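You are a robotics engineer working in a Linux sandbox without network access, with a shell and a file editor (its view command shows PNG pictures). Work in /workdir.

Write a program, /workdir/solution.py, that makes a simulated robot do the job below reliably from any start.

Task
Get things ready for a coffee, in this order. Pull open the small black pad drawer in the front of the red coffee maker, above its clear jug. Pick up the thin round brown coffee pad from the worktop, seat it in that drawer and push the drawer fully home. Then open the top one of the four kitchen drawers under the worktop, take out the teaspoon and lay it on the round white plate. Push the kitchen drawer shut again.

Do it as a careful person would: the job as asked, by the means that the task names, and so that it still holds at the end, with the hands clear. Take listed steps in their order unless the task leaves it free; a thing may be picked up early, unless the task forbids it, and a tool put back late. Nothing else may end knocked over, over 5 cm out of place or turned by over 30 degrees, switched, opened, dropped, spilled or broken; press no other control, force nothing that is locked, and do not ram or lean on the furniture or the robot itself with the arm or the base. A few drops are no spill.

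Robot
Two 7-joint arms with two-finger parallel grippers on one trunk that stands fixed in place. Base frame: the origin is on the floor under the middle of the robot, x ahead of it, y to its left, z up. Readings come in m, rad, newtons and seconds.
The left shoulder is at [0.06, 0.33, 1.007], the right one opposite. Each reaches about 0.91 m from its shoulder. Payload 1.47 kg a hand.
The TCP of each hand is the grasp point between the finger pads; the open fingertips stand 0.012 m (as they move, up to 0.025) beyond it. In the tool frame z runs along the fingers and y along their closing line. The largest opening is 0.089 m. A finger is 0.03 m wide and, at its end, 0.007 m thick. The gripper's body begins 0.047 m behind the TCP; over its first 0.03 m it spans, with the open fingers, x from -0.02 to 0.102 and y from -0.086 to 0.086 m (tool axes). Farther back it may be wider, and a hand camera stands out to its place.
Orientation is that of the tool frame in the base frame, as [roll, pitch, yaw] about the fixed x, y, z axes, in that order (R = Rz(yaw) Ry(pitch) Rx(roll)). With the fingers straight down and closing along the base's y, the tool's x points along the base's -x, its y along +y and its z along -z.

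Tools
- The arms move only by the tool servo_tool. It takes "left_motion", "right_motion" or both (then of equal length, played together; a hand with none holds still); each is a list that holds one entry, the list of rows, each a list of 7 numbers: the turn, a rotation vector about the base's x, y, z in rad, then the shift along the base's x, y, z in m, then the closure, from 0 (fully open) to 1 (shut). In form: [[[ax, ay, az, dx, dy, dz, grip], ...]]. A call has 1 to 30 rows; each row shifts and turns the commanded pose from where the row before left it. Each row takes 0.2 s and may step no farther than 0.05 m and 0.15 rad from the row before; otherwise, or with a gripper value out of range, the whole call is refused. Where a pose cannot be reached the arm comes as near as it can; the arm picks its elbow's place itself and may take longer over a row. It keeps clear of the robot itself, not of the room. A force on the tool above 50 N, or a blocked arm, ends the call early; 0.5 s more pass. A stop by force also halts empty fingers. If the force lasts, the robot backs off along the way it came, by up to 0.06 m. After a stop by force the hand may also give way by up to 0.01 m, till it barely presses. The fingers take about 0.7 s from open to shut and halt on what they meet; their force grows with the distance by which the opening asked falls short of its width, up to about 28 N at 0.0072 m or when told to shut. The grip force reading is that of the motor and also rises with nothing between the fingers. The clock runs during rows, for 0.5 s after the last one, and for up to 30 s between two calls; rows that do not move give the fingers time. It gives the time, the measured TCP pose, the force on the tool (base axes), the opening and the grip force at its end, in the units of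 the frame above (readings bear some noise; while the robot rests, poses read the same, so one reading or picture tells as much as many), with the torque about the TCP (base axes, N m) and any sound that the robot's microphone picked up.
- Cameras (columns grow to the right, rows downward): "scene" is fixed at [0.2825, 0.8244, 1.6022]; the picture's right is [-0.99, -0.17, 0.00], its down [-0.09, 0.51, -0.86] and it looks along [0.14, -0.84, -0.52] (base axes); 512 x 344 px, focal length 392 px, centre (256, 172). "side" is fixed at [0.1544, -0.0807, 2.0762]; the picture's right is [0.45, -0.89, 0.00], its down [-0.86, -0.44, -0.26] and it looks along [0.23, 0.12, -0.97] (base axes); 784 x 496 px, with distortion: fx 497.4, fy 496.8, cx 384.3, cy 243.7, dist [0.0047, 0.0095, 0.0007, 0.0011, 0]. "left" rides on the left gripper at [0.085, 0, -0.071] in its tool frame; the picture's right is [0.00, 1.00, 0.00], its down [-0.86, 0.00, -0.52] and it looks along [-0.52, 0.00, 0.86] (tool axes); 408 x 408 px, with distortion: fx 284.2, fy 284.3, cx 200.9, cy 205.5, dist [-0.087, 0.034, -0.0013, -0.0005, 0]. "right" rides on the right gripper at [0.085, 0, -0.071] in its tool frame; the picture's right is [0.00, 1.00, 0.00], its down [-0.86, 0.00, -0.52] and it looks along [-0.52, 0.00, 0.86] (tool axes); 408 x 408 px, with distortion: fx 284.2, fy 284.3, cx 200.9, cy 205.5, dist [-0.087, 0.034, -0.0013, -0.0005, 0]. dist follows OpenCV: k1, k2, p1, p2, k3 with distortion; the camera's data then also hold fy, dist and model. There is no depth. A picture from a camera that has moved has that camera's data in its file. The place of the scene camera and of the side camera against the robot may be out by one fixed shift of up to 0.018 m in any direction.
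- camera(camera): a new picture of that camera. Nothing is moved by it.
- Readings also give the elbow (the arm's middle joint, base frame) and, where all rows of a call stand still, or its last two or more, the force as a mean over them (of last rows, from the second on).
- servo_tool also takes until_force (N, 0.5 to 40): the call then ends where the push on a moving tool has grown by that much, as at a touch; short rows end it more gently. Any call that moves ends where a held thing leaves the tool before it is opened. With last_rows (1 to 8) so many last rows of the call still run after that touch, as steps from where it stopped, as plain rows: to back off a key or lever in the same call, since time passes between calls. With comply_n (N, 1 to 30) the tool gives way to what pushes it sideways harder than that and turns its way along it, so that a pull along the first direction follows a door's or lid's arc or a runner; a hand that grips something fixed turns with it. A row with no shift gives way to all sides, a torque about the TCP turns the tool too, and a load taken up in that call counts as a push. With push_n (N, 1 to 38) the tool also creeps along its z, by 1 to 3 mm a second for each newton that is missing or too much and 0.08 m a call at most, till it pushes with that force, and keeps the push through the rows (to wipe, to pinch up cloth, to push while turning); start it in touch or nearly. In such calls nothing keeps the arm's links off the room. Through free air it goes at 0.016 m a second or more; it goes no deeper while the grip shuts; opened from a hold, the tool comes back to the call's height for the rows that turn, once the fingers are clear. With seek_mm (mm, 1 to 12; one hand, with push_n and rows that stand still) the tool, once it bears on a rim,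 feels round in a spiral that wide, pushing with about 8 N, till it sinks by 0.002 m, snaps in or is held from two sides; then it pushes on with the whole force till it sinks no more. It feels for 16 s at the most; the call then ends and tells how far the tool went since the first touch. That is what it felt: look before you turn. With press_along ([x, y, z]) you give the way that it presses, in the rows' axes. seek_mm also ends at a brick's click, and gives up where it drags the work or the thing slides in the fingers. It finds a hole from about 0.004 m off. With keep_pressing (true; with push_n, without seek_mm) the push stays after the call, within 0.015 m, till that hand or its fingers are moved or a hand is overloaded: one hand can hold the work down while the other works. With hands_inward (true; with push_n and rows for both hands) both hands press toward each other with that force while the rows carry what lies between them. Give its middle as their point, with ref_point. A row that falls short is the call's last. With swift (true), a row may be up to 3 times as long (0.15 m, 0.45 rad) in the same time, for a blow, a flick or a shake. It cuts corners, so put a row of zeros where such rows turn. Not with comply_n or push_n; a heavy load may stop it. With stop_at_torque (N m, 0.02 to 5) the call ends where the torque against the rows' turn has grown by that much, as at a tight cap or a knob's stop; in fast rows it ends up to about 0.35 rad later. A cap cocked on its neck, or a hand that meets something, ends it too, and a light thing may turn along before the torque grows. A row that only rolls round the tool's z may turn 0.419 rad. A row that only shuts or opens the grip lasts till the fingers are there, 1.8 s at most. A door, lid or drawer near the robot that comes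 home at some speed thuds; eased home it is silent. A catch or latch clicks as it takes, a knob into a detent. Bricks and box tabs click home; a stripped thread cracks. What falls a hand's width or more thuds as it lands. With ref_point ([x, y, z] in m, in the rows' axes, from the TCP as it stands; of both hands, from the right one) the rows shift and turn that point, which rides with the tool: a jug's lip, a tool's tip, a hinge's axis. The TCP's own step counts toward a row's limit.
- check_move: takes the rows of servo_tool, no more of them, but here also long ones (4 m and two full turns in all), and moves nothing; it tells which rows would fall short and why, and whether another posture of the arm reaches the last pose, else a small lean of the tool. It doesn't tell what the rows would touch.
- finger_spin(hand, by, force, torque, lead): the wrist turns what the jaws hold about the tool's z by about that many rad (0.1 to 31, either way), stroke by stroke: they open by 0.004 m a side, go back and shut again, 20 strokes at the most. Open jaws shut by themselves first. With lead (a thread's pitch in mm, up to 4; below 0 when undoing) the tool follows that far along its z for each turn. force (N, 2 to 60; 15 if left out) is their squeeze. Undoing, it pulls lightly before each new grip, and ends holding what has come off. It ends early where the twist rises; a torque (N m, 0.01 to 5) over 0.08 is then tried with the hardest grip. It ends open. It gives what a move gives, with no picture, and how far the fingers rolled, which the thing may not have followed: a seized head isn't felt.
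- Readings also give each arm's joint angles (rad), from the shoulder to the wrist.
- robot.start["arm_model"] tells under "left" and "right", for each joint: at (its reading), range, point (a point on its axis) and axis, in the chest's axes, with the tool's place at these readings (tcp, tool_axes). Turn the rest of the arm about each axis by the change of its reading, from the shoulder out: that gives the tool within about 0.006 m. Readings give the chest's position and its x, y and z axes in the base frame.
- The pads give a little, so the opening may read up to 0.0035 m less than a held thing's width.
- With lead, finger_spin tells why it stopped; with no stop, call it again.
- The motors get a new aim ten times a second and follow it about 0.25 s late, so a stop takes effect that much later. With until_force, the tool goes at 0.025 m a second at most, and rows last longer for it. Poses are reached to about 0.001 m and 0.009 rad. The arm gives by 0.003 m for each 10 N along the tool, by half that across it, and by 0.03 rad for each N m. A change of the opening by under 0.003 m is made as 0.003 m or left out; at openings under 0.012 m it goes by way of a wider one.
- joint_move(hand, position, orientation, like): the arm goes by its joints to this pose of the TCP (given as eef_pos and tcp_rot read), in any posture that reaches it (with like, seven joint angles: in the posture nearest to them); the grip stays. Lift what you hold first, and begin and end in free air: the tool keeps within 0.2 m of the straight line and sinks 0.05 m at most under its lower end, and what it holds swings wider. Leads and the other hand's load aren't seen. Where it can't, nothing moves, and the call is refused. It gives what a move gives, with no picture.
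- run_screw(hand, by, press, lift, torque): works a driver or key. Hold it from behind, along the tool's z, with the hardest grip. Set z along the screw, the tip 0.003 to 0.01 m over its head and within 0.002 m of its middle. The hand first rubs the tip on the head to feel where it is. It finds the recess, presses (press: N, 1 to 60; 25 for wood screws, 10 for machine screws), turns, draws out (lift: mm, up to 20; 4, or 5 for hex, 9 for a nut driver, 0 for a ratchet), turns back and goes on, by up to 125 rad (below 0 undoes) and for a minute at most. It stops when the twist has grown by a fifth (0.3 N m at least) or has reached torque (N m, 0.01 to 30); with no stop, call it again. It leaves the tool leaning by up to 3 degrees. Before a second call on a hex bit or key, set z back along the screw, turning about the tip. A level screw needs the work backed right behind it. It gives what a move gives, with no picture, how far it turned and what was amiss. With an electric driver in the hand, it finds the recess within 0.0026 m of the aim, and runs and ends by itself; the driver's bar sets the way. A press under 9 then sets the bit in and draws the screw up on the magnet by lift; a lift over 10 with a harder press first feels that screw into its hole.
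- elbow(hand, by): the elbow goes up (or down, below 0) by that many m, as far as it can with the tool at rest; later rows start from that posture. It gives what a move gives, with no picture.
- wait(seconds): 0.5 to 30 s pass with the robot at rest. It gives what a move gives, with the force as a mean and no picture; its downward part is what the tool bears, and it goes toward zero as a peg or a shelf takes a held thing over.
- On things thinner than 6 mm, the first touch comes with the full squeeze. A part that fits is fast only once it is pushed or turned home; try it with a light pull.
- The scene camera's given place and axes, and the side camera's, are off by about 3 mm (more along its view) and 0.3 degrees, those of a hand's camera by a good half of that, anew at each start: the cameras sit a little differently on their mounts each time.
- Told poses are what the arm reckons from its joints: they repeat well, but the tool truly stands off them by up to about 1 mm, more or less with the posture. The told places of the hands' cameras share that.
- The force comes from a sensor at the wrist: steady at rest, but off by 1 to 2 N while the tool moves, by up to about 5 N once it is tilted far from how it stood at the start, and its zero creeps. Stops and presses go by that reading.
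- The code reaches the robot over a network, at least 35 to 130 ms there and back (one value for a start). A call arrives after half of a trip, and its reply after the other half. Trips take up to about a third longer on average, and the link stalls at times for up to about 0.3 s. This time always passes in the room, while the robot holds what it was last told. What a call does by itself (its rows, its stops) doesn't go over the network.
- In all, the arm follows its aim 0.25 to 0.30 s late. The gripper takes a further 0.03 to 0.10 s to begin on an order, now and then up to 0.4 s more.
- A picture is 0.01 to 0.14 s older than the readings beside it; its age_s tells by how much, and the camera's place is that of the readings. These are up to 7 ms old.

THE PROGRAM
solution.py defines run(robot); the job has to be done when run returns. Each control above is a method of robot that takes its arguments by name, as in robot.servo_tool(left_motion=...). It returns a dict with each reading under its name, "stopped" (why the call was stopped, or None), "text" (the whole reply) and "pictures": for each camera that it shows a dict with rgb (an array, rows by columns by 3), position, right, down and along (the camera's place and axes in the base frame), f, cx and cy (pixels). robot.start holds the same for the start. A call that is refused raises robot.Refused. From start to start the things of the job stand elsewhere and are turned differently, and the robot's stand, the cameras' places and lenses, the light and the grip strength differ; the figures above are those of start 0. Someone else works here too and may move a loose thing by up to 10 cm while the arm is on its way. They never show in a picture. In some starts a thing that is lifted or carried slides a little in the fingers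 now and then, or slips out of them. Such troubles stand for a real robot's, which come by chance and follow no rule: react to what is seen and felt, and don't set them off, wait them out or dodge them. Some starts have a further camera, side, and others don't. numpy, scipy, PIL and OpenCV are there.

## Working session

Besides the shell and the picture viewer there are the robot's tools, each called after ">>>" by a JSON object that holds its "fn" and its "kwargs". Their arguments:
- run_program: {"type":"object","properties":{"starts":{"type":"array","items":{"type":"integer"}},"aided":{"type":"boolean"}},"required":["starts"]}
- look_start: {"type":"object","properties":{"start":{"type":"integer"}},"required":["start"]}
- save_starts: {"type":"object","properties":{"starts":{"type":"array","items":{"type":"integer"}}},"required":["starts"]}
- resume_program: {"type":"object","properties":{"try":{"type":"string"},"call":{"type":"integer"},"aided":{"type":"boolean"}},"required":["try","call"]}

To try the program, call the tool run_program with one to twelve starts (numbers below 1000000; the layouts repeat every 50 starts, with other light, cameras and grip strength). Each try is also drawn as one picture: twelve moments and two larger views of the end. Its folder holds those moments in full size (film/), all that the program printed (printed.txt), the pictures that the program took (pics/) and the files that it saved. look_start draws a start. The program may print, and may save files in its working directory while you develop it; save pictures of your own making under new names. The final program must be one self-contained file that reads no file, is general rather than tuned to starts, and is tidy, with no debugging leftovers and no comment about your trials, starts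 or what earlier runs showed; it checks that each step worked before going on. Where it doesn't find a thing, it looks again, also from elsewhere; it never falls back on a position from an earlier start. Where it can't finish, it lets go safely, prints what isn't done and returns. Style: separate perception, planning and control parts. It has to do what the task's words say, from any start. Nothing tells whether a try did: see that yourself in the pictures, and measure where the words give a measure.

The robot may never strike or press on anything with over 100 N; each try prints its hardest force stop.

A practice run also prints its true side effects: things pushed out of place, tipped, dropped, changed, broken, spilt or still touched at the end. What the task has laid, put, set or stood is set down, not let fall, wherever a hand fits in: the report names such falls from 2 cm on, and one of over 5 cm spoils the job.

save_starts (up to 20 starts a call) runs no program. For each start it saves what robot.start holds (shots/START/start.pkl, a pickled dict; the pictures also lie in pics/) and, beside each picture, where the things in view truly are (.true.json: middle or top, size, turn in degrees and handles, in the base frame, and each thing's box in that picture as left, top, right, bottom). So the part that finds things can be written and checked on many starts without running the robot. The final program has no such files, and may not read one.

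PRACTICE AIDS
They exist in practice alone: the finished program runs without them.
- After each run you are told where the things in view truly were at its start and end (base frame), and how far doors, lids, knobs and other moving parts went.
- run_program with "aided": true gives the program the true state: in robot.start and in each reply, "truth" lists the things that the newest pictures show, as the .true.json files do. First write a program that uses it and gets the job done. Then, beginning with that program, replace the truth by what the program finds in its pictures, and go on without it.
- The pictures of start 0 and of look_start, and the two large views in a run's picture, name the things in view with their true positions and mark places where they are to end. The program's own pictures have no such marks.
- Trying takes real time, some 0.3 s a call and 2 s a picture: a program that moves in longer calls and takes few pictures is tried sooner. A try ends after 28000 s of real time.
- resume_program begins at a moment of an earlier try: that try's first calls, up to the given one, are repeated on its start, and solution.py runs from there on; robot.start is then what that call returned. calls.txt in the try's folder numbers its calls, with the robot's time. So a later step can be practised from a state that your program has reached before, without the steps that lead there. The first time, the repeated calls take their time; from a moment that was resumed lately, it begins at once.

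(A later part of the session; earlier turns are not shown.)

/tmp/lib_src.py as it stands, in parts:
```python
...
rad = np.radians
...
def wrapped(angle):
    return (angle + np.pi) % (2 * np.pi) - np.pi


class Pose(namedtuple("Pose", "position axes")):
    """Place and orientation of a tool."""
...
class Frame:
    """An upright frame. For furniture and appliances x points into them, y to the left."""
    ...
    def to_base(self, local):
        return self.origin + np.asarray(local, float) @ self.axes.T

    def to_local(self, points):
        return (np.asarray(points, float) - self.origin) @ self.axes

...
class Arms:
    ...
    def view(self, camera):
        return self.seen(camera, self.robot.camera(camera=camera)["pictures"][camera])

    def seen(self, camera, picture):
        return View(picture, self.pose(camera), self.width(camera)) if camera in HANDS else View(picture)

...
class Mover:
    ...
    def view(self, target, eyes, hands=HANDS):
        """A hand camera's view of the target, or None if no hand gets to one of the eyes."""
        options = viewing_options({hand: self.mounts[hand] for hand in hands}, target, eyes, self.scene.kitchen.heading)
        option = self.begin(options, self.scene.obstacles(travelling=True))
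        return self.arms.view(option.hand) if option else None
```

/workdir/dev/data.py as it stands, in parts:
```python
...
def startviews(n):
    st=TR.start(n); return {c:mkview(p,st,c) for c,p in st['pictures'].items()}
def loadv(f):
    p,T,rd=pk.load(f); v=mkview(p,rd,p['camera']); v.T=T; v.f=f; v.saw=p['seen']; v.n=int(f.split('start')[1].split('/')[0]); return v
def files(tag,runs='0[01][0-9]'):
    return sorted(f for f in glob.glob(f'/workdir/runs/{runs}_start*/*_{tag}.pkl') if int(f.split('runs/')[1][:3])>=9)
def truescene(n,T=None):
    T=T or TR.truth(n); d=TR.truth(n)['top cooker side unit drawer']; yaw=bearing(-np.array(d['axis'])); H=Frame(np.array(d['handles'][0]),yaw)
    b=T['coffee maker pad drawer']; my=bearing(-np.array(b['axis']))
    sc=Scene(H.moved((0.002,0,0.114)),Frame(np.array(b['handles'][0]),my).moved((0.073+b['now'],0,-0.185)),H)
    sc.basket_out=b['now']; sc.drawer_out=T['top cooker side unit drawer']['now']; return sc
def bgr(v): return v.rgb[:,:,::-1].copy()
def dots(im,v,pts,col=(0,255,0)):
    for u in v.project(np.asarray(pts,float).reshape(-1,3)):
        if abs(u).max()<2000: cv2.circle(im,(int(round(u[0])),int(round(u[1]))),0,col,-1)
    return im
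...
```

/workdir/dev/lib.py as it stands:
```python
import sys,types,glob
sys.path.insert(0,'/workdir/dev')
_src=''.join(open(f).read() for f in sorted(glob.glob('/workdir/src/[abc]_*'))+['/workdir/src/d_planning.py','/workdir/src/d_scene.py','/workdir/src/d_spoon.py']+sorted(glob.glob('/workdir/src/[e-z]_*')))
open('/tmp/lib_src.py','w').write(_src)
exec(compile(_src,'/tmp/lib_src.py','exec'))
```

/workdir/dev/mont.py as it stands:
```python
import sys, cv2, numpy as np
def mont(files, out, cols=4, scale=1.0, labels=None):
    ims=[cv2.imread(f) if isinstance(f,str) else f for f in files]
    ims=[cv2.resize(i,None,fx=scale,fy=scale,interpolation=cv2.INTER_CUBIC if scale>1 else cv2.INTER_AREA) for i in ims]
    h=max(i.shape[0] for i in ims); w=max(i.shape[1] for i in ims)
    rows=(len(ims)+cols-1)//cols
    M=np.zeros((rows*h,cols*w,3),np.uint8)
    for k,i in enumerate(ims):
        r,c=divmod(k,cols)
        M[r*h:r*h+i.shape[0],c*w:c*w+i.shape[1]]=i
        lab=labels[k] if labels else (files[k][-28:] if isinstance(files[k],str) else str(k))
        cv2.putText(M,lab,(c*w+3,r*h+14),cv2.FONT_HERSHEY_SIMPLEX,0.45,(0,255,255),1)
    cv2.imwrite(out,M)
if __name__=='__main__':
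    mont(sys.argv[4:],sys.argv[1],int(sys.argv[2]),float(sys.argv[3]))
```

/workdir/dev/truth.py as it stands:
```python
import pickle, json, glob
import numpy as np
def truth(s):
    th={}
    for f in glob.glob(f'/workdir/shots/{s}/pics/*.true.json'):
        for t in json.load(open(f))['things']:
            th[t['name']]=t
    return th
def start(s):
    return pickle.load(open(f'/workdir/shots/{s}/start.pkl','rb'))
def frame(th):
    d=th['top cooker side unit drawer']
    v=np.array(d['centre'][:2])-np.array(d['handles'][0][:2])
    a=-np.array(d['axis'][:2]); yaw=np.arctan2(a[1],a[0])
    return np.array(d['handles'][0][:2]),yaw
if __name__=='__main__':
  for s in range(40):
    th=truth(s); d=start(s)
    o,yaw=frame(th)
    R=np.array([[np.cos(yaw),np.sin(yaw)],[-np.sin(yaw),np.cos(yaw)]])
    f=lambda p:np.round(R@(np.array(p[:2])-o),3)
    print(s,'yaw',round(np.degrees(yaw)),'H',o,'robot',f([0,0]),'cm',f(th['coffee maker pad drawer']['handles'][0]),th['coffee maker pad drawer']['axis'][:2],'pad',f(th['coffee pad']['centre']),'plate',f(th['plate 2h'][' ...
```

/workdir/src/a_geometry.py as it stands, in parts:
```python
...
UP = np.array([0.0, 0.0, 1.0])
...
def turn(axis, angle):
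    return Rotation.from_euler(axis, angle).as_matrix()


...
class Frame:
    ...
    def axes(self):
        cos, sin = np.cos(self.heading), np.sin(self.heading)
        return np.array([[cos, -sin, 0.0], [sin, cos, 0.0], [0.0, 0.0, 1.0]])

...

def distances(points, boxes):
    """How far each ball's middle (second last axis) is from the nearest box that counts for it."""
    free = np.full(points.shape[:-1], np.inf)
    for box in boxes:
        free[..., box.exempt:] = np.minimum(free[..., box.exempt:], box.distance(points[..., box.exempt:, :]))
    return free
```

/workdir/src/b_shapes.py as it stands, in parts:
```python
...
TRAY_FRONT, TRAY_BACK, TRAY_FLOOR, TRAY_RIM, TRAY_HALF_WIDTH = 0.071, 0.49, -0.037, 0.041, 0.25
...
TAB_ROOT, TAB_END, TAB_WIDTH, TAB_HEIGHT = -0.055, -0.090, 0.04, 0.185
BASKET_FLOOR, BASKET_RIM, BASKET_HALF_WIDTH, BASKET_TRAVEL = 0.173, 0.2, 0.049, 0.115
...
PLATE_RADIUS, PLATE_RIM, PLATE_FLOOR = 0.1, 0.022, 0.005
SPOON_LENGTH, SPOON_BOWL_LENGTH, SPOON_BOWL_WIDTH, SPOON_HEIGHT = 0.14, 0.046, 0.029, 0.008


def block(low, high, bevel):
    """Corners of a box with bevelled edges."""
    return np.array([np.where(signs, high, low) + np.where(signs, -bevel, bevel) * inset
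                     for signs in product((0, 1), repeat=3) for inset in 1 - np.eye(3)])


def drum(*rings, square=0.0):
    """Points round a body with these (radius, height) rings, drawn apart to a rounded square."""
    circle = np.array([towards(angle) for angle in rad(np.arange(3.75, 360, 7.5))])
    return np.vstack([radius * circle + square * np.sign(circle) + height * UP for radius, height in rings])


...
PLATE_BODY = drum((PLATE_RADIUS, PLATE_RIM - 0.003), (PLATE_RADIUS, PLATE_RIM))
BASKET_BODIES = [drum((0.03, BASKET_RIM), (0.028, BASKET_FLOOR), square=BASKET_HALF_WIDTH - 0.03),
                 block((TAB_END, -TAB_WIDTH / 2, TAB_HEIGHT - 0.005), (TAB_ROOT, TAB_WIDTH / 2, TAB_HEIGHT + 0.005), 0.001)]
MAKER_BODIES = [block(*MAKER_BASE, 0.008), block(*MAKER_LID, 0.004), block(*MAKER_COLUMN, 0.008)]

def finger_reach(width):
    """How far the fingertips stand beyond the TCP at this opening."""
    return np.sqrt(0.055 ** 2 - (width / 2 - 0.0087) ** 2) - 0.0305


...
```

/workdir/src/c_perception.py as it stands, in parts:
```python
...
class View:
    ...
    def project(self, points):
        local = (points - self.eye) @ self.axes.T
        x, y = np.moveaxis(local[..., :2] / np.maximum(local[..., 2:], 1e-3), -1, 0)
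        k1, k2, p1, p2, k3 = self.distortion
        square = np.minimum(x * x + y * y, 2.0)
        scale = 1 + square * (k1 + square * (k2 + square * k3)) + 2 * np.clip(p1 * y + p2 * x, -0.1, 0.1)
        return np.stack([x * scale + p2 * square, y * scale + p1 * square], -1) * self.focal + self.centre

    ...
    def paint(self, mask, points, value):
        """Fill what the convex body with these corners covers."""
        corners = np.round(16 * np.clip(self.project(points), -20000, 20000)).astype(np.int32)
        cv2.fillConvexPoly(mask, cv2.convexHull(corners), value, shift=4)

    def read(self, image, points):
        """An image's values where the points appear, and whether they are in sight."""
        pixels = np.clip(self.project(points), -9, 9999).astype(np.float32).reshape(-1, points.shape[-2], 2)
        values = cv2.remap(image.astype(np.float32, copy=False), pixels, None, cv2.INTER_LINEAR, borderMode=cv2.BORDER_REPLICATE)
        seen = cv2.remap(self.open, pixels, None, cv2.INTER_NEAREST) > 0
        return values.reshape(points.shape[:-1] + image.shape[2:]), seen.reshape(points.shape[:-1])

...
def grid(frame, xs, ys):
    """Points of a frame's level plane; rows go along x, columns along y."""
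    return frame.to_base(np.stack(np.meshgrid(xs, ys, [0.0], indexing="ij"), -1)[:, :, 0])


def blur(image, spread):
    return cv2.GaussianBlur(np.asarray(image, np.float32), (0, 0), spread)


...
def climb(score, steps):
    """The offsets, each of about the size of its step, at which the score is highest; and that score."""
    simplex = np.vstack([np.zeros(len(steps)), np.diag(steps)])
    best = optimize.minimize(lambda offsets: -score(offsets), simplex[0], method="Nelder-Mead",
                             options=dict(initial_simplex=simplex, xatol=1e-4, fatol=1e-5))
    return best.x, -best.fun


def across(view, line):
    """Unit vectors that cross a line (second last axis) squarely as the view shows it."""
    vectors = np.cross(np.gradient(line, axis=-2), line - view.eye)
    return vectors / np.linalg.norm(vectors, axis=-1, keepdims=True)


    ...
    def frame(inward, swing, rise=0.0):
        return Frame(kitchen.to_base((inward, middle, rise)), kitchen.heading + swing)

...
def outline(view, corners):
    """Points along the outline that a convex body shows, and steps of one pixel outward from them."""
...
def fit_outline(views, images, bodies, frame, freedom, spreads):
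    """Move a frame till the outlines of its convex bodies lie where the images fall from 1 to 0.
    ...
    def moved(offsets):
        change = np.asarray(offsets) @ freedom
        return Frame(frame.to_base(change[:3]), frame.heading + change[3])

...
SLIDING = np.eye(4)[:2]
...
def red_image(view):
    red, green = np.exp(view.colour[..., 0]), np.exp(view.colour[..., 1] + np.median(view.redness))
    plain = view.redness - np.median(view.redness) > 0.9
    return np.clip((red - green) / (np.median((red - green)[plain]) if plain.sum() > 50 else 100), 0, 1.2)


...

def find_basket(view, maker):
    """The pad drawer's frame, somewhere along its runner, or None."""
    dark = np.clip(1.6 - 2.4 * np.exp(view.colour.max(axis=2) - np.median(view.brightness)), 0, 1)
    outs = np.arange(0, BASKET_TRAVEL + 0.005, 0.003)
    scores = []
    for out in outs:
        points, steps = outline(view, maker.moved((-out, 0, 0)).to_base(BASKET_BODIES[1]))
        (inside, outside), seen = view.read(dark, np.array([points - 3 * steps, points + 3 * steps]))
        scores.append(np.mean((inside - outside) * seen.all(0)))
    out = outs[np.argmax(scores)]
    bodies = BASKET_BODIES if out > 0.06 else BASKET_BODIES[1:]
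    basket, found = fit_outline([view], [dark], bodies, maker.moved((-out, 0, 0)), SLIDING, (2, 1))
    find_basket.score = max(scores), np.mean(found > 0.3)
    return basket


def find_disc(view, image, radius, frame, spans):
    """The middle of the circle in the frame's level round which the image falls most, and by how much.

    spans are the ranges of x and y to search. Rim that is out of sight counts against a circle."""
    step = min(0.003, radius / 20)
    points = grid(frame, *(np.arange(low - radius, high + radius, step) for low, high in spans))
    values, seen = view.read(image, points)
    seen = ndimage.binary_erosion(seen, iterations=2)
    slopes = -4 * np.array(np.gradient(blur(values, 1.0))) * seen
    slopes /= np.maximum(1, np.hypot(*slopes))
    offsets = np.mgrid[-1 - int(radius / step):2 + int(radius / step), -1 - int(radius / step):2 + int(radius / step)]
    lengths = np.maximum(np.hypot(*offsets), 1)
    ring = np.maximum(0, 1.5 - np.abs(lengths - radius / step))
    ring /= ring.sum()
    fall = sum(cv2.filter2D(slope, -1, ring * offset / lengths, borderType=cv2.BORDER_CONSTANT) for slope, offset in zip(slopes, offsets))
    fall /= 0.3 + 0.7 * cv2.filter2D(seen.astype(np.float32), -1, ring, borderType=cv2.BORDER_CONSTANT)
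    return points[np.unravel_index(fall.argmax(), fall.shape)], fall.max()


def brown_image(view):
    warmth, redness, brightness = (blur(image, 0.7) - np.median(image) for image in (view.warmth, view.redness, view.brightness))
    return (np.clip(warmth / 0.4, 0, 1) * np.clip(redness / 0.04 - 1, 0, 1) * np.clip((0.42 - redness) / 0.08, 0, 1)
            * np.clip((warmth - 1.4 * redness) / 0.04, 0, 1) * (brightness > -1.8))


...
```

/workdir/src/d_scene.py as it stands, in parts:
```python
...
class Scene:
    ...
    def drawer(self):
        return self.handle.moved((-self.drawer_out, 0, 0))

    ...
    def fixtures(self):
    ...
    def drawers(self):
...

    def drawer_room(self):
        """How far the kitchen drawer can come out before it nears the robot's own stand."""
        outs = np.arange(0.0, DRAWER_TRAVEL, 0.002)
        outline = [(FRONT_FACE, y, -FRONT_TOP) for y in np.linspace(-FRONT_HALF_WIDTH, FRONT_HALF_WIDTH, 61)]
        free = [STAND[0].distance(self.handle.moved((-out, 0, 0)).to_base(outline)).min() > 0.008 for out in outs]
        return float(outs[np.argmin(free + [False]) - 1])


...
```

```bash
cd /workdir; python3 - <<'EOF'
s=open('/workdir/src/c_perception.py').read()
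a=s.index("def find_basket"); b=s.index("def find_disc")
s=s[:a]+'''def dark_image(view):
    return np.clip(1.7 - 2.2 * np.exp(view.colour.max(axis=2) - np.median(view.brightness)), 0, 1) * (red_image(view) < 0.2)


def find_basket(view, maker):
    """The frame of the black pad drawer, somewhere along its runner, or None."""
    dark, free = dark_image(view), view.open.copy()
    view.paint(free, maker.to_base(MAKER_BODIES[1]), 0)
    evidence = (np.maximum(dark, brown_image(view)) - 0.6) * free
    fits = []
    for out in np.arange(0, BASKET_TRAVEL + 0.005, 0.002):
        covered = np.zeros_like(free)
        for body in BASKET_BODIES:
            view.paint(covered, maker.moved((-out, 0, 0)).to_base(body), 1)
        fits.append((np.sum(evidence * covered), np.sum(free * covered), out))
    score, area, out = max(fits)
    find_basket.score = score / area, 0
    if score < 0.1 * area or area < 300:
        return None
    basket = maker.moved((-out, 0, 0))
    return basket if out < 0.06 else fit_outline([view], [dark], BASKET_BODIES, basket, SLIDING, (2, 1))[0]


'''+s[b:]
open('/workdir/src/c_perception.py','w').write(s)
EOF
cat > dev/t.py <<'EOF'
from data import *
Vs=[loadv(f) for t in ('basket','tabout') for f in files(t)]; Fs=[truescene(v.n,v.T).basket() for v in Vs]; Is=[blur(dark_image(v),1) for v in Vs]
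def sc(body):
    tot=0
    for v,F,I in zip(Vs,Fs,Is):
        p,s=outline(v,F.to_base(body)); (a,c),seen=v.read(I,np.array([p-1.5*s,p+1.5*s])); tot+=(np.clip(a-c,-.2,1)*seen.all(0)).mean()
    return tot/len(Vs)
p0=np.array([.03,.028,.019,.2,.173]); o,b=climb(lambda d:(lambda p:sc(drum((p[0],p[3]),(p[1],p[4]),square=p[2])))(p0+d),[.002]*5); print(np.round(p0+o,4),b,sc(BASKET_BODIES[0]))
p0=np.array([-.09,.02,.18,.19]); o,b=climb(lambda d:(lambda p:sc(block((p[0],-p[1],p[2]),(-.055,p[1],p[3]),.001)))(p0+d),[.002]*4); print(np.round(p0+o,4),b,sc(BASKET_BODIES[1]))
for tag in ('maker','tab','basket','seated','tabout','home','shut'):
    E=[]
    for f in files(tag):
        v=loadv(f); s=truescene(v.n,v.T); b=find_basket(v,s.maker); E.append([*(1000*s.basket().to_local(b.origin)[:2]),find_basket.score[0]] if b else [999,999,find_basket.score[0]])
    print(tag,*np.round(np.percentile(E,[0,10,50,90,100],axis=0).T,2))
EOF
cd dev; python3 t.py
```

```text
[0.0318 0.0272 0.0181 0.1983 0.1691] 0.4013143479824066 0.37821966
[-0.0843  0.0195  0.1804  0.1866] 0.2918437123298645 0.14337696
maker [0. 0. 0. 0. 0.] [0. 0. 0. 0. 0.] [0.18 0.21 0.25 0.29 0.3 ]
tab [ -4.   -0.2 999.  999.  999. ] [  0.   0. 999. 999. 999.] [-0.04 -0.02  0.07  0.13  0.15]
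basket [-3.03 -2.12 -0.3   1.91  3.54] [-1.07 -0.78  0.86  2.11  2.86] [0.28 0.29 0.31 0.33 0.34]
seated [-2.85 -2.1  -0.97  1.69  2.52] [-1.23 -0.97  0.91  1.81  2.85] [0.29 0.3  0.31 0.33 0.34]
tabout [-3.65 -2.97 -1.43  6.67  8.46] [-3.56 -1.48  0.53  1.81  2.73] [0.18 0.3  0.31 0.34 0.37]
home [  0.    0.    0.1 999.  999. ] [  0.   0.   0. 999. 999.] [-0.    0.04  0.11  0.14  0.14]
shut [0.  0.  0.  0.1 0.2] [0. 0. 0. 0. 0.] [0.16 0.2  0.22 0.23 0.26]
```

```bash
cd /workdir; python3 - <<'EOF'
s=open('/workdir/src/b_shapes.py').read()
a=s.index("BASKET_BODIES = "); b=s.index("MAKER_BODIES = ")
s=s[:a]+'''BASKET_BODIES = [drum((0.0315, BASKET_RIM - 0.001), (0.0275, BASKET_FLOOR - 0.004), square=0.018),
                 block((-0.085, -TAB_WIDTH / 2, 0.18), (TAB_ROOT, TAB_WIDTH / 2, 0.188), 0.001)]
'''+s[b:]
open('/workdir/src/b_shapes.py','w').write(s)
EOF
sed -i 's/if score < 0.1 \* area or area < 300/if score < 0.05 * area or area < 300/' src/c_perception.py
cat > dev/t.py <<'EOF'
from data import *
ims=[]
fs=[f for t in('spoonlook','spoontop','spoonnear','dragnear','laid') for f in files(t)[::4]]
for f in fs:
    v=loadv(f); t=v.T.get('teaspoon')
    if not t: continue
    F=Frame(np.array(t['centre']),rad(t['yaw'])); g=grid(F,np.arange(-.09,.09,.0006),np.arange(-.03,.03,.0006))
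    c,seen=v.read(v.rgb,g); ims.append(np.ascontiguousarray((c*(0.5+0.5*seen[...,None])).astype(np.uint8)[:,:,::-1]))
print(t)
mont(ims,'/workdir/view/m1.png',14,1,labels=[' ']*99)
EOF
cd dev; python3 t.py
```

```text
{'name': 'teaspoon', 'centre': [0.602, -0.22, 0.927], 'size': [0.14, 0.029, 0.014], 'yaw': -17.0, 'tilt': 1, 'foot_top_z': [0.918, 0.935], 'handles': [[0.583, -0.215, 0.927]]}
```

View /workdir/view/m1.png

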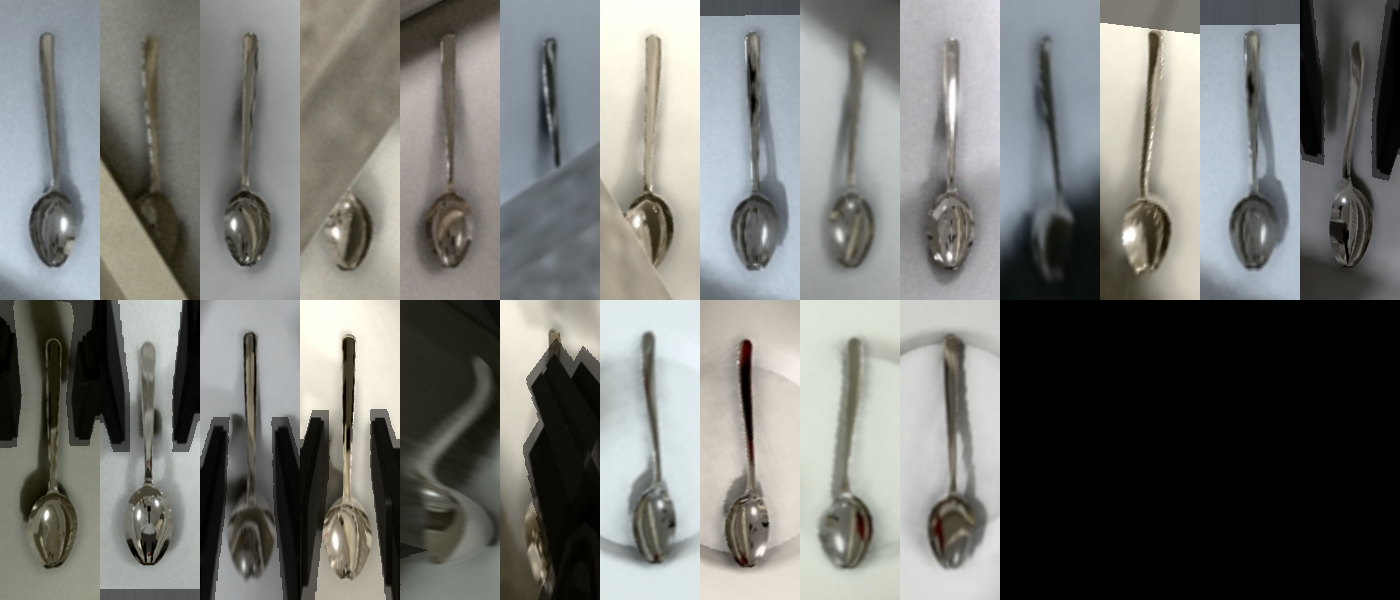

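```bash
cd /workdir; python3 - <<'EOF'
s=open('/workdir/src/a_geometry.py').read()
s=s.replace('''

def distances(points, boxes):''','''
    def hides(self, eye, points, margin):
        """Whether the box, grown by the margin, lies between the eye and each point."""
        start = self.frame.to_local(eye)
        ways = self.frame.to_local(points) - start + 1e-9
        low, high = (np.subtract(self.low, margin) - start) / ways, (np.add(self.high, margin) - start) / ways
        enter, leave = np.minimum(low, high).max(-1), np.maximum(low, high).min(-1)
        return (enter < leave) & (enter < 1) & (leave > 0)


def distances(points, boxes):''')
open('/workdir/src/a_geometry.py','w').write(s)
s=open('/workdir/src/b_shapes.py').read()
s=s.replace('''SPOON_LENGTH, SPOON_BOWL_LENGTH, SPOON_BOWL_WIDTH, SPOON_HEIGHT = 0.14, 0.046, 0.029, 0.008
''','''
# The teaspoon, from under its middle towards the bowl: rows of (x, half width, height of the edge).
SPOON = np.array([(-0.0705, 0.0, 0.001), (-0.068, 0.0035, 0.0015), (-0.06, 0.0045, 0.003), (-0.04, 0.004, 0.007), (-0.02, 0.003, 0.010),
                  (0.0, 0.002, 0.012), (0.022, 0.0025, 0.009), (0.027, 0.008, 0.009), (0.034, 0.0125, 0.009),
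                  (0.044, 0.0145, 0.009), (0.055, 0.013, 0.009), (0.064, 0.008, 0.009), (0.0695, 0.0, 0.009)])
''')
open('/workdir/src/b_shapes.py','w').write(s)
s=open('/workdir/src/d_scene.py').read()
s=s.replace('''    def drawer_room(self):''','''    def screens(self):
        """What may hide the floor of the open kitchen drawer."""
        return self.fixtures()[:1] + self.drawers()[-5:-1]

    def drawer_room(self):''')
open('/workdir/src/d_scene.py','w').write(s)
EOF
cat >> src/c_perception.py <<'EOF'


def spoon_outline():
    """Points all round the spoon's edge."""
    side = SPOON * (1, -1, 1)
    corners = np.vstack([SPOON, side[-2::-1]])
    way = np.append(0, np.cumsum(np.linalg.norm(np.diff(corners, axis=0), axis=1)))
    return np.column_stack([np.interp(np.arange(0, way[-1], 0.0025), way, coordinate) for coordinate in corners.T])


def in_sight(view, points, screens):
    seen = view.read(view.open, points)[1]
    for screen in screens:
        seen &= ~screen.hides(view.eye, points, 0.004)
    return seen


def match_spoon(view, support, spans, screens):
    """The place and heading at which the spoon's shape covers most that stands out from the support."""
    step, reach = 0.0015, 54
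    points = grid(support.moved((0, 0, 0.007)), *(np.arange(low, high, step) for low, high in spans))
    seen = in_sight(view, points, screens)
    if seen.sum() < 200:
        return None
    nearest = tuple(ndimage.distance_transform_edt(~seen, return_distances=False, return_indices=True))
    values = view.read(blur(view.brightness, 0.6), points)[0][nearest]
    ground = cv2.medianBlur(np.clip(44 * values, 0, 255).astype(np.uint8), 35) / 44
    contrast = np.abs(values - ground) + 2.0 * np.hypot(*np.gradient(values - blur(values, 3)))
    grain = blur(cv2.medianBlur(np.clip(255 * contrast, 0, 255).astype(np.uint8), 45), 5) / 255
    evidence = ((np.clip((contrast - 1.5 * grain) / (0.2 + grain), 0, 1) - 0.25) * seen).astype(np.float32)
    best = None
    for heading in rad(np.arange(0, 360, 4)):
        x, y = np.tensordot(turn("z", -heading)[:2, :2], step * np.mgrid[-reach:reach + 1, -reach:reach + 1], 1)
        beyond = np.maximum(np.abs(y) - np.interp(x, SPOON[:, 0], SPOON[:, 1]), np.abs(x) - SPOON[-1, 0])
        shape = np.clip(1 - beyond / step, 0, 1) * np.where(x < 0.024, 1.0, 0.6)
        band = (beyond > 0.004) & (beyond < 0.012)
        scores = (cv2.filter2D(evidence, -1, shape / shape.sum(), borderType=cv2.BORDER_CONSTANT)
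                  - 0.7 * cv2.filter2D(evidence + 0.25 * seen.astype(np.float32), -1, band / band.sum(), borderType=cv2.BORDER_CONSTANT))
        if best is None or scores.max() > best[0]:
            best = scores.max(), Frame(points[np.unravel_index(scores.argmax(), scores.shape)] - 0.007 * UP, support.heading + heading)
    match_spoon.evidence = evidence
    return best


def fit_spoon(view, spoon, screens):
    """Move the spoon a little, till its outline lies along edges. Also gives how strong these are."""
    line = spoon_outline()
    points = spoon.to_base(line)
    steps = across(view, points) * ((points - view.eye) @ view.axes[2] / view.focal[0])[:, None]
    seen, image = in_sight(view, points, screens), blur(view.brightness, 0.7)

    def score(offsets):
        offsets = np.asarray(offsets)[..., None, :]
        there = spoon.to_base(line + offsets * (1, 1, 0) + offsets[..., 2:] * np.cross(UP, line) / 0.06)
        (one, two), _ = view.read(image, np.array([there - steps, there + steps]))
        return np.sum(np.minimum(np.abs(one - two) / 0.2, 1) * seen, axis=-1) / max(seen.sum(), 1)

    trials = np.array(list(product(np.arange(-4, 5) * 0.0015, np.arange(-5, 6) * 0.0008, np.arange(-4, 5) * 0.001)))
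    first = trials[np.argmax(score(trials) - 8 * np.linalg.norm(trials, axis=1))]
    offsets, strength = climb(lambda offsets: score(first + offsets), np.full(3, 0.0005))
    x, y, swing = first + offsets
    return Frame(spoon.to_base((x, y, 0)), spoon.heading + swing / 0.06), strength, seen.mean()
EOF
cat > dev/t.py <<'EOF'
from data import *
import lib
Vs=[v for t in('spoonlook','spoontop','drawer','dragnear','dragged') for v in map(loadv,files(t)) if 'teaspoon' in v.saw and v.T['teaspoon']['tilt']<8]
D=[]
for v in Vs:
    sc=truescene(v.n,v.T); t=v.T['teaspoon']; F=Frame(np.r_[t['centre'][:2],sc.handle.origin[2]+TRAY_FLOOR],rad(t['yaw']))
    D.append((v,fit_spoon(v,F,sc.screens())[0],sc.screens(),blur(view.brightness if 0 else v.brightness,.7)))
print(len(D))
S0=lib.SPOON.copy()
def total():
    line=spoon_outline(); tot=0
    for v,F,scr,I in D:
        p=F.to_base(line); st=across(v,p)*((p-v.eye)@v.axes[2]/v.focal[0])[:,None]; (a,b),_=v.read(I,np.array([p-st,p+st])); tot+=np.mean(np.minimum(abs(a-b)/.5,1)*in_sight(v,p,scr))
    return tot/len(D)
print(total())
for it in range(3):
  for i in range(len(S0)):
    for j in (1,2):
        if j==1 and S0[i,1]==0: continue
        c=lib.SPOON[i,j]; r=[]
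        for d in (-2,-1,0,1,2):
            lib.SPOON[i,j]=c+d*(0.0003,0.0007)[j-1]; r.append(total())
        lib.SPOON[i,j]=c+(np.argmax(r)-2)*(0.0003,0.0007)[j-1]
print(total(),np.round(lib.SPOON,4).tolist())
EOF
cd dev; time python3 t.py
```

```text
63
0.4620779
0.4876876 [[-0.0705, 0.0, 0.0024], [-0.068, 0.0038, 0.0029], [-0.06, 0.0042, 0.003], [-0.04, 0.0037, 0.0056], [-0.02, 0.0027, 0.0093], [0.0, 0.0017, 0.0127], [0.022, 0.0019, 0.0125], [0.027, 0.0083, 0.0097], [0.034, 0.0125, 0.009], [0.044, 0.0145, 0.0083], [0.055, 0.0127, 0.0076], [0.064, 0.0083, 0.009], [0.0695, 0.0, 0.0097]]
real	0m12.443s
user	0m12.134s
sys	0m0.527s
```

```bash
cd /workdir; python3 - <<'EOF'
s=open('/workdir/src/b_shapes.py').read()
a=s.index("SPOON = np.array"); b=s.index("def block")
s=s[:a]+'''SPOON = np.array([(-0.0705, 0.0, 0.0025), (-0.068, 0.0038, 0.0028), (-0.06, 0.0042, 0.003), (-0.04, 0.0037, 0.0056),
                  (-0.02, 0.0027, 0.0093), (0.0, 0.0018, 0.0127), (0.022, 0.002, 0.0125), (0.027, 0.0083, 0.0097),
                  (0.034, 0.0125, 0.009), (0.044, 0.0145, 0.0085), (0.055, 0.0127, 0.008), (0.064, 0.0083, 0.009),
                  (0.0695, 0.0, 0.0095)])


'''+s[b:]
open('/workdir/src/b_shapes.py','w').write(s)
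EOF
cat > dev/t.py <<'EOF'
from data import *
from collections import defaultdict
R=defaultdict(list); t0=time.time(); bad=[]
for tag in('drawer','spoonlook','spoontop','spoonnear','dragnear','dragged','laid','plate','padlook'):
  for f in files(tag):
    v=loadv(f); sc=truescene(v.n,v.T); t=v.T.get('teaspoon')
    if tag in('laid','plate','padlook'):
        sup=sc.kitchen.moved((0,0,0.005)); spans=((0.005,0.35),(-0.55,0.2)); scr=[]
    else:
        sup=sc.drawer().moved((0,0,TRAY_FLOOR)); spans=((TRAY_FRONT+.004,TRAY_BACK),(-.244,.244)); scr=sc.screens()
    m=match_spoon(v,sup,spans,scr)
    if m is None: continue
    F,st,seen=fit_spoon(v,m[1],scr); ok=False; e=None; vis=0
    if t and tag not in('plate','padlook'):
        Ft=Frame(np.r_[t['centre'][:2],sup.origin[2]],rad(t['yaw'])); vis=in_sight(v,Ft.to_base(spoon_outline()),scr).mean()
        e=np.r_[1000*Ft.to_local(F.origin)[:2],np.degrees(wrapped(F.heading-Ft.heading))]; ok=abs(e).max()<9
    R[tag].append((ok,m[0],st,vis,e))
    if (not ok and (vis>.25 or m[0]>.15)) or (ok and m[0]<.15): print(f[-34:],ok,np.round([m[0],st,seen,vis],2),e if e is None else np.round(e)); bad.append(dots(bgr(v),v,F.to_base(spoon_outline())))
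for k,r in R.items():
    ok=[x for x in r if x[0]]; E=np.array([x[4] for x in ok])
    print(k,len(r),'ok',len(ok),*((np.round(np.percentile([x[1:3] for x in ok],[0,10,50],axis=0).T,2).tolist(),'err',np.round(E.mean(0),1),np.round(E.std(0),1),np.round(np.abs(E).max(0),1)) if ok else ()),'| false',np.round(sorted([x[1:3] for x in r if not x[0]])[-3:],2).tolist())
print(time.time()-t0); mont(bad[:12],'/workdir/view/m1.png',6,0.75)
EOF
cd dev; time python3 t.py
```

```text
kdir/runs/012_start2/22_drawer.pkl False [0.2  0.59 0.57 0.63] [  65.    5. -178.]
kdir/runs/012_start9/23_drawer.pkl False [0.33 0.85 0.41 0.41] [ 12.  13. -20.]
/runs/015_start16/32_spoonlook.pkl False [0.18 0.44 0.33 0.28] [ -0. -20. 165.]
r/runs/012_start2/26_spoonnear.pkl False [0.3  0.57 0.99 1.  ] [-7. -9. 11.]
/runs/015_start10/30_spoonnear.pkl False [0.48 0.7  1.   0.78] [-10.   0. 166.]
/runs/015_start12/26_spoonnear.pkl False [0.3  0.56 0.98 1.  ] [11.  2.  2.]
/runs/015_start16/26_spoonnear.pkl False [0.45 0.68 0.93 0.71] [  -0.    1. -163.]
/runs/015_start16/38_spoonnear.pkl False [0.36 0.58 0.86 0.72] [-4.  1. 11.]
r/runs/015_start11/26_dragnear.pkl False [0.18 0.42 0.82 1.  ] [-25.   9. -30.]
r/runs/015_start22/38_dragnear.pkl False [0.18 0.76 0.38 0.25] [94.  6. 21.]
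orkdir/runs/009_start8/29_laid.pkl False [0.39 0.75 1.   0.  ] [-38. 468.  37.]
rkdir/runs/009_start0/17_plate.pkl False [0.42 0.9  1.   0.  ] None
kdir/runs/009_start22/17_plate.pkl False [0.42 0.79 1.   0.  ] None
kdir/runs/009_start23/17_plate.pkl False [0.36 0.76 1.   0.  ] None
kdir/runs/009_start32/17_plate.pkl False [0.35 0.73 1.   0.  ] None
rkdir/runs/009_start4/17_plate.pkl False [0.41 0.86 1.   0.  ] None
rkdir/runs/009_start8/17_plate.pkl False [0.37 0.84 1.   0.  ] None
rkdir/runs/012_start0/17_plate.pkl False [0.4  0.87 1.   0.  ] None
rkdir/runs/012_start2/17_plate.pkl False [0.42 0.73 1.   0.  ] None
kdir/runs/012_start22/17_plate.pkl False [0.42 0.8  1.   0.  ] None
rkdir/runs/012_start6/17_plate.pkl False [0.45 0.92 1.   0.  ] None
rkdir/runs/012_start7/17_plate.pkl False [0.41 0.82 1.   0.  ] None
rkdir/runs/012_start9/17_plate.pkl False [0.35 0.74 1.   0.  ] None
kdir/runs/015_start10/17_plate.pkl False [0.37 0.73 1.   0.  ] None
kdir/runs/015_start11/17_plate.pkl False [0.42 0.76 1.   0.  ] None
kdir/runs/015_start12/17_plate.pkl False [0.47 0.73 1.   0.  ] None
kdir/runs/015_start13/17_plate.pkl False [0.34 0.72 1.   0.  ] None
kdir/runs/015_start15/17_plate.pkl False [0.45 0.88 1.   0.  ] None
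kdir/runs/015_start16/17_plate.pkl False [0.4  0.74 1.   0.  ] None
kdir/runs/015_start17/17_plate.pkl False [0.43 0.77 1.   0.  ] None
kdir/runs/015_start22/17_plate.pkl False [0.42 0.8  1.   0.  ] None
dir/runs/009_start0/09_padlook.pkl False [0.4  0.68 1.   0.  ] None
ir/runs/009_start22/09_padlook.pkl False [0.4  0.67 1.   0.  ] None
ir/runs/009_start23/09_padlook.pkl False [0.33 0.84 1.   0.  ] None
ir/runs/009_start32/09_padlook.pkl False [0.42 0.75 1.   0.  ] None
dir/runs/009_start4/09_padlook.pkl False [0.35 0.69 1.   0.  ] None
dir/runs/009_start8/09_padlook.pkl False [0.43 0.84 0.96 0.  ] None
dir/runs/012_start0/09_padlook.pkl False [0.41 0.81 0.98 0.  ] None
dir/runs/012_start2/09_padlook.pkl False [0.43 0.66 1.   0.  ] None
ir/runs/012_start22/09_padlook.pkl False [0.39 0.67 1.   0.  ] None
dir/runs/012_start6/09_padlook.pkl False [0.4  0.81 0.89 0.  ] None
dir/runs/012_start7/09_padlook.pkl False [0.35 0.62 0.77 0.  ] None
dir/runs/012_start9/09_padlook.pkl False [0.44 0.69 1.   0.  ] None
ir/runs/015_start10/09_padlook.pkl False [0.43 0.82 0.91 0.  ] None
ir/runs/015_start11/09_padlook.pkl False [0.38 0.79 1.   0.  ] None
ir/runs/015_start12/09_padlook.pkl False [0.42 0.7  1.   0.  ] None
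ir/runs/015_start13/09_padlook.pkl False [0.4  0.64 1.   0.  ] None
ir/runs/015_start15/09_padlook.pkl False [0.37 0.84 1.   0.  ] None
ir/runs/015_start16/09_padlook.pkl False [0.33 0.67 0.68 0.  ] None
ir/runs/015_start17/09_padlook.pkl False [0.37 0.92 1.   0.  ] None
ir/runs/015_start22/09_padlook.pkl False [0.37 0.8  0.79 0.  ] None
drawer 38 ok 32 [[0.21, 0.27, 0.54], [0.6, 0.78, 0.9]] err [ 0.8 -0.5  0.3] [1.9 2.  1.5] [4.6 4.7 5.2] | false [[0.14, 0.9], [0.2, 0.59], [0.33, 0.85]]
spoonlook 28 ok 27 [[0.22, 0.26, 0.54], [0.69, 0.71, 0.81]] err [ 1.8  0.1 -1.3] [1.4 1.8 2.2] [5.1 5.4 6.3] | false [[0.18, 0.44]]
spoontop 18 ok 18 [[0.32, 0.4, 0.55], [0.7, 0.74, 0.87]] err [ 2.6  0.1 -0.1] [1.5 1.3 1.4] [5.2 3.1 3.2] | false []
spoonnear 21 ok 16 [[0.25, 0.27, 0.35], [0.52, 0.56, 0.8]] err [-0.1 -0.6 -0.6] [3.9 1.9 2.4] [8.8 3.9 6.8] | false [[0.36, 0.58], [0.45, 0.68], [0.48, 0.7]]
dragnear 5 ok 3 [[0.3, 0.32, 0.37], [0.84, 0.84, 0.84]] err [1.7 2.4 1.3] [5.9 0.3 3. ] [8.  2.8 3.9] | false [[0.18, 0.76], [0.18, 0.42]]
dragged 5 ok 5 [[0.24, 0.25, 0.27], [0.78, 0.81, 0.95]] err [1.5 0.1 2.1] [1.1 1.6 2.7] [3.1 2.5 7.1] | false []
laid 13 ok 12 [[0.5, 0.55, 0.6], [0.77, 0.83, 0.9]] err [ 2.7 -0.2  0.4] [1.9 2.3 1.4] [5.9 4.2 3.8] | false [[0.39, 0.75]]
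plate 20 ok 0 | false [[0.45, 0.88], [0.45, 0.92], [0.47, 0.73]]
padlook 20 ok 0 | false [[0.43, 0.82], [0.43, 0.66], [0.44, 0.69]]
134.2749207019806
real	2m14.777s
user	2m13.839s
sys	0m1.268s
```

```bash
cd /workdir; cat > dev/t.py <<'EOF'
from data import *
import copy
def toolview(v):
    rd=v.rd; T=Pose(np.array(rd[v.cam+'_eef_pos']),Rotation.from_euler('xyz',rd[v.cam+'_tcp_rot']).as_matrix()); w=copy.copy(v)
    w.eye=(v.eye-T.position)@T.axes; w.axes=v.axes@T.axes; w.open=np.ones_like(v.open); return w,T,rd[v.cam+'_width']
def fingers(width,p=(0.015,0.0,0.007,0.0,0.015)):
    tip,half=finger_reach(width)+p[3],width/2
    return [np.array(list(product((-p[0],p[0]),(s*(half+p[1]),s*(half+p[2])),(tip,tip-p[4])))) for s in (1,-1)]
ims=[]
for n in (0,5,9):
    v=startviews(n)['left']; w,T,width=toolview(v); im=cv2.resize(np.clip(255*(bgr(v)/255.)**.5,0,255).astype(np.uint8),None,fx=4,fy=4,interpolation=cv2.INTER_CUBIC)
    for b in fingers(width):
        for u in w.project(b): cv2.circle(im,tuple(int(x) for x in 4*u+1.5),2,(0,255,0),-1)
    ims+=[im[940:1632,0:480],im[940:1632,1152:]]
mont(ims,'/workdir/view/m1.png',6,0.65)
EOF
cd dev; python3 t.py; cd ..; for f in runs/01[25]_*/log.txt; do grep -A4 "PLAN tab" $f | grep pull | sed 's/.*F \[\([^,]*\),.*/\1/' | tr '\n' ' '; echo -n "| "; done
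```

```text
1.5 1.9 | 4.1 4.7 | 4.7 4.1 | 1.2 0.7 | 2.7 2.4 | 4.9 4.7 | 2.4 2.0 | 5.2 4.5 | 4.3 3.5 | 5.6 5.7 | 3.3 3.2 | 3.3 3.4 | 1.9 2.0 | 4.7 4.6 | 
```

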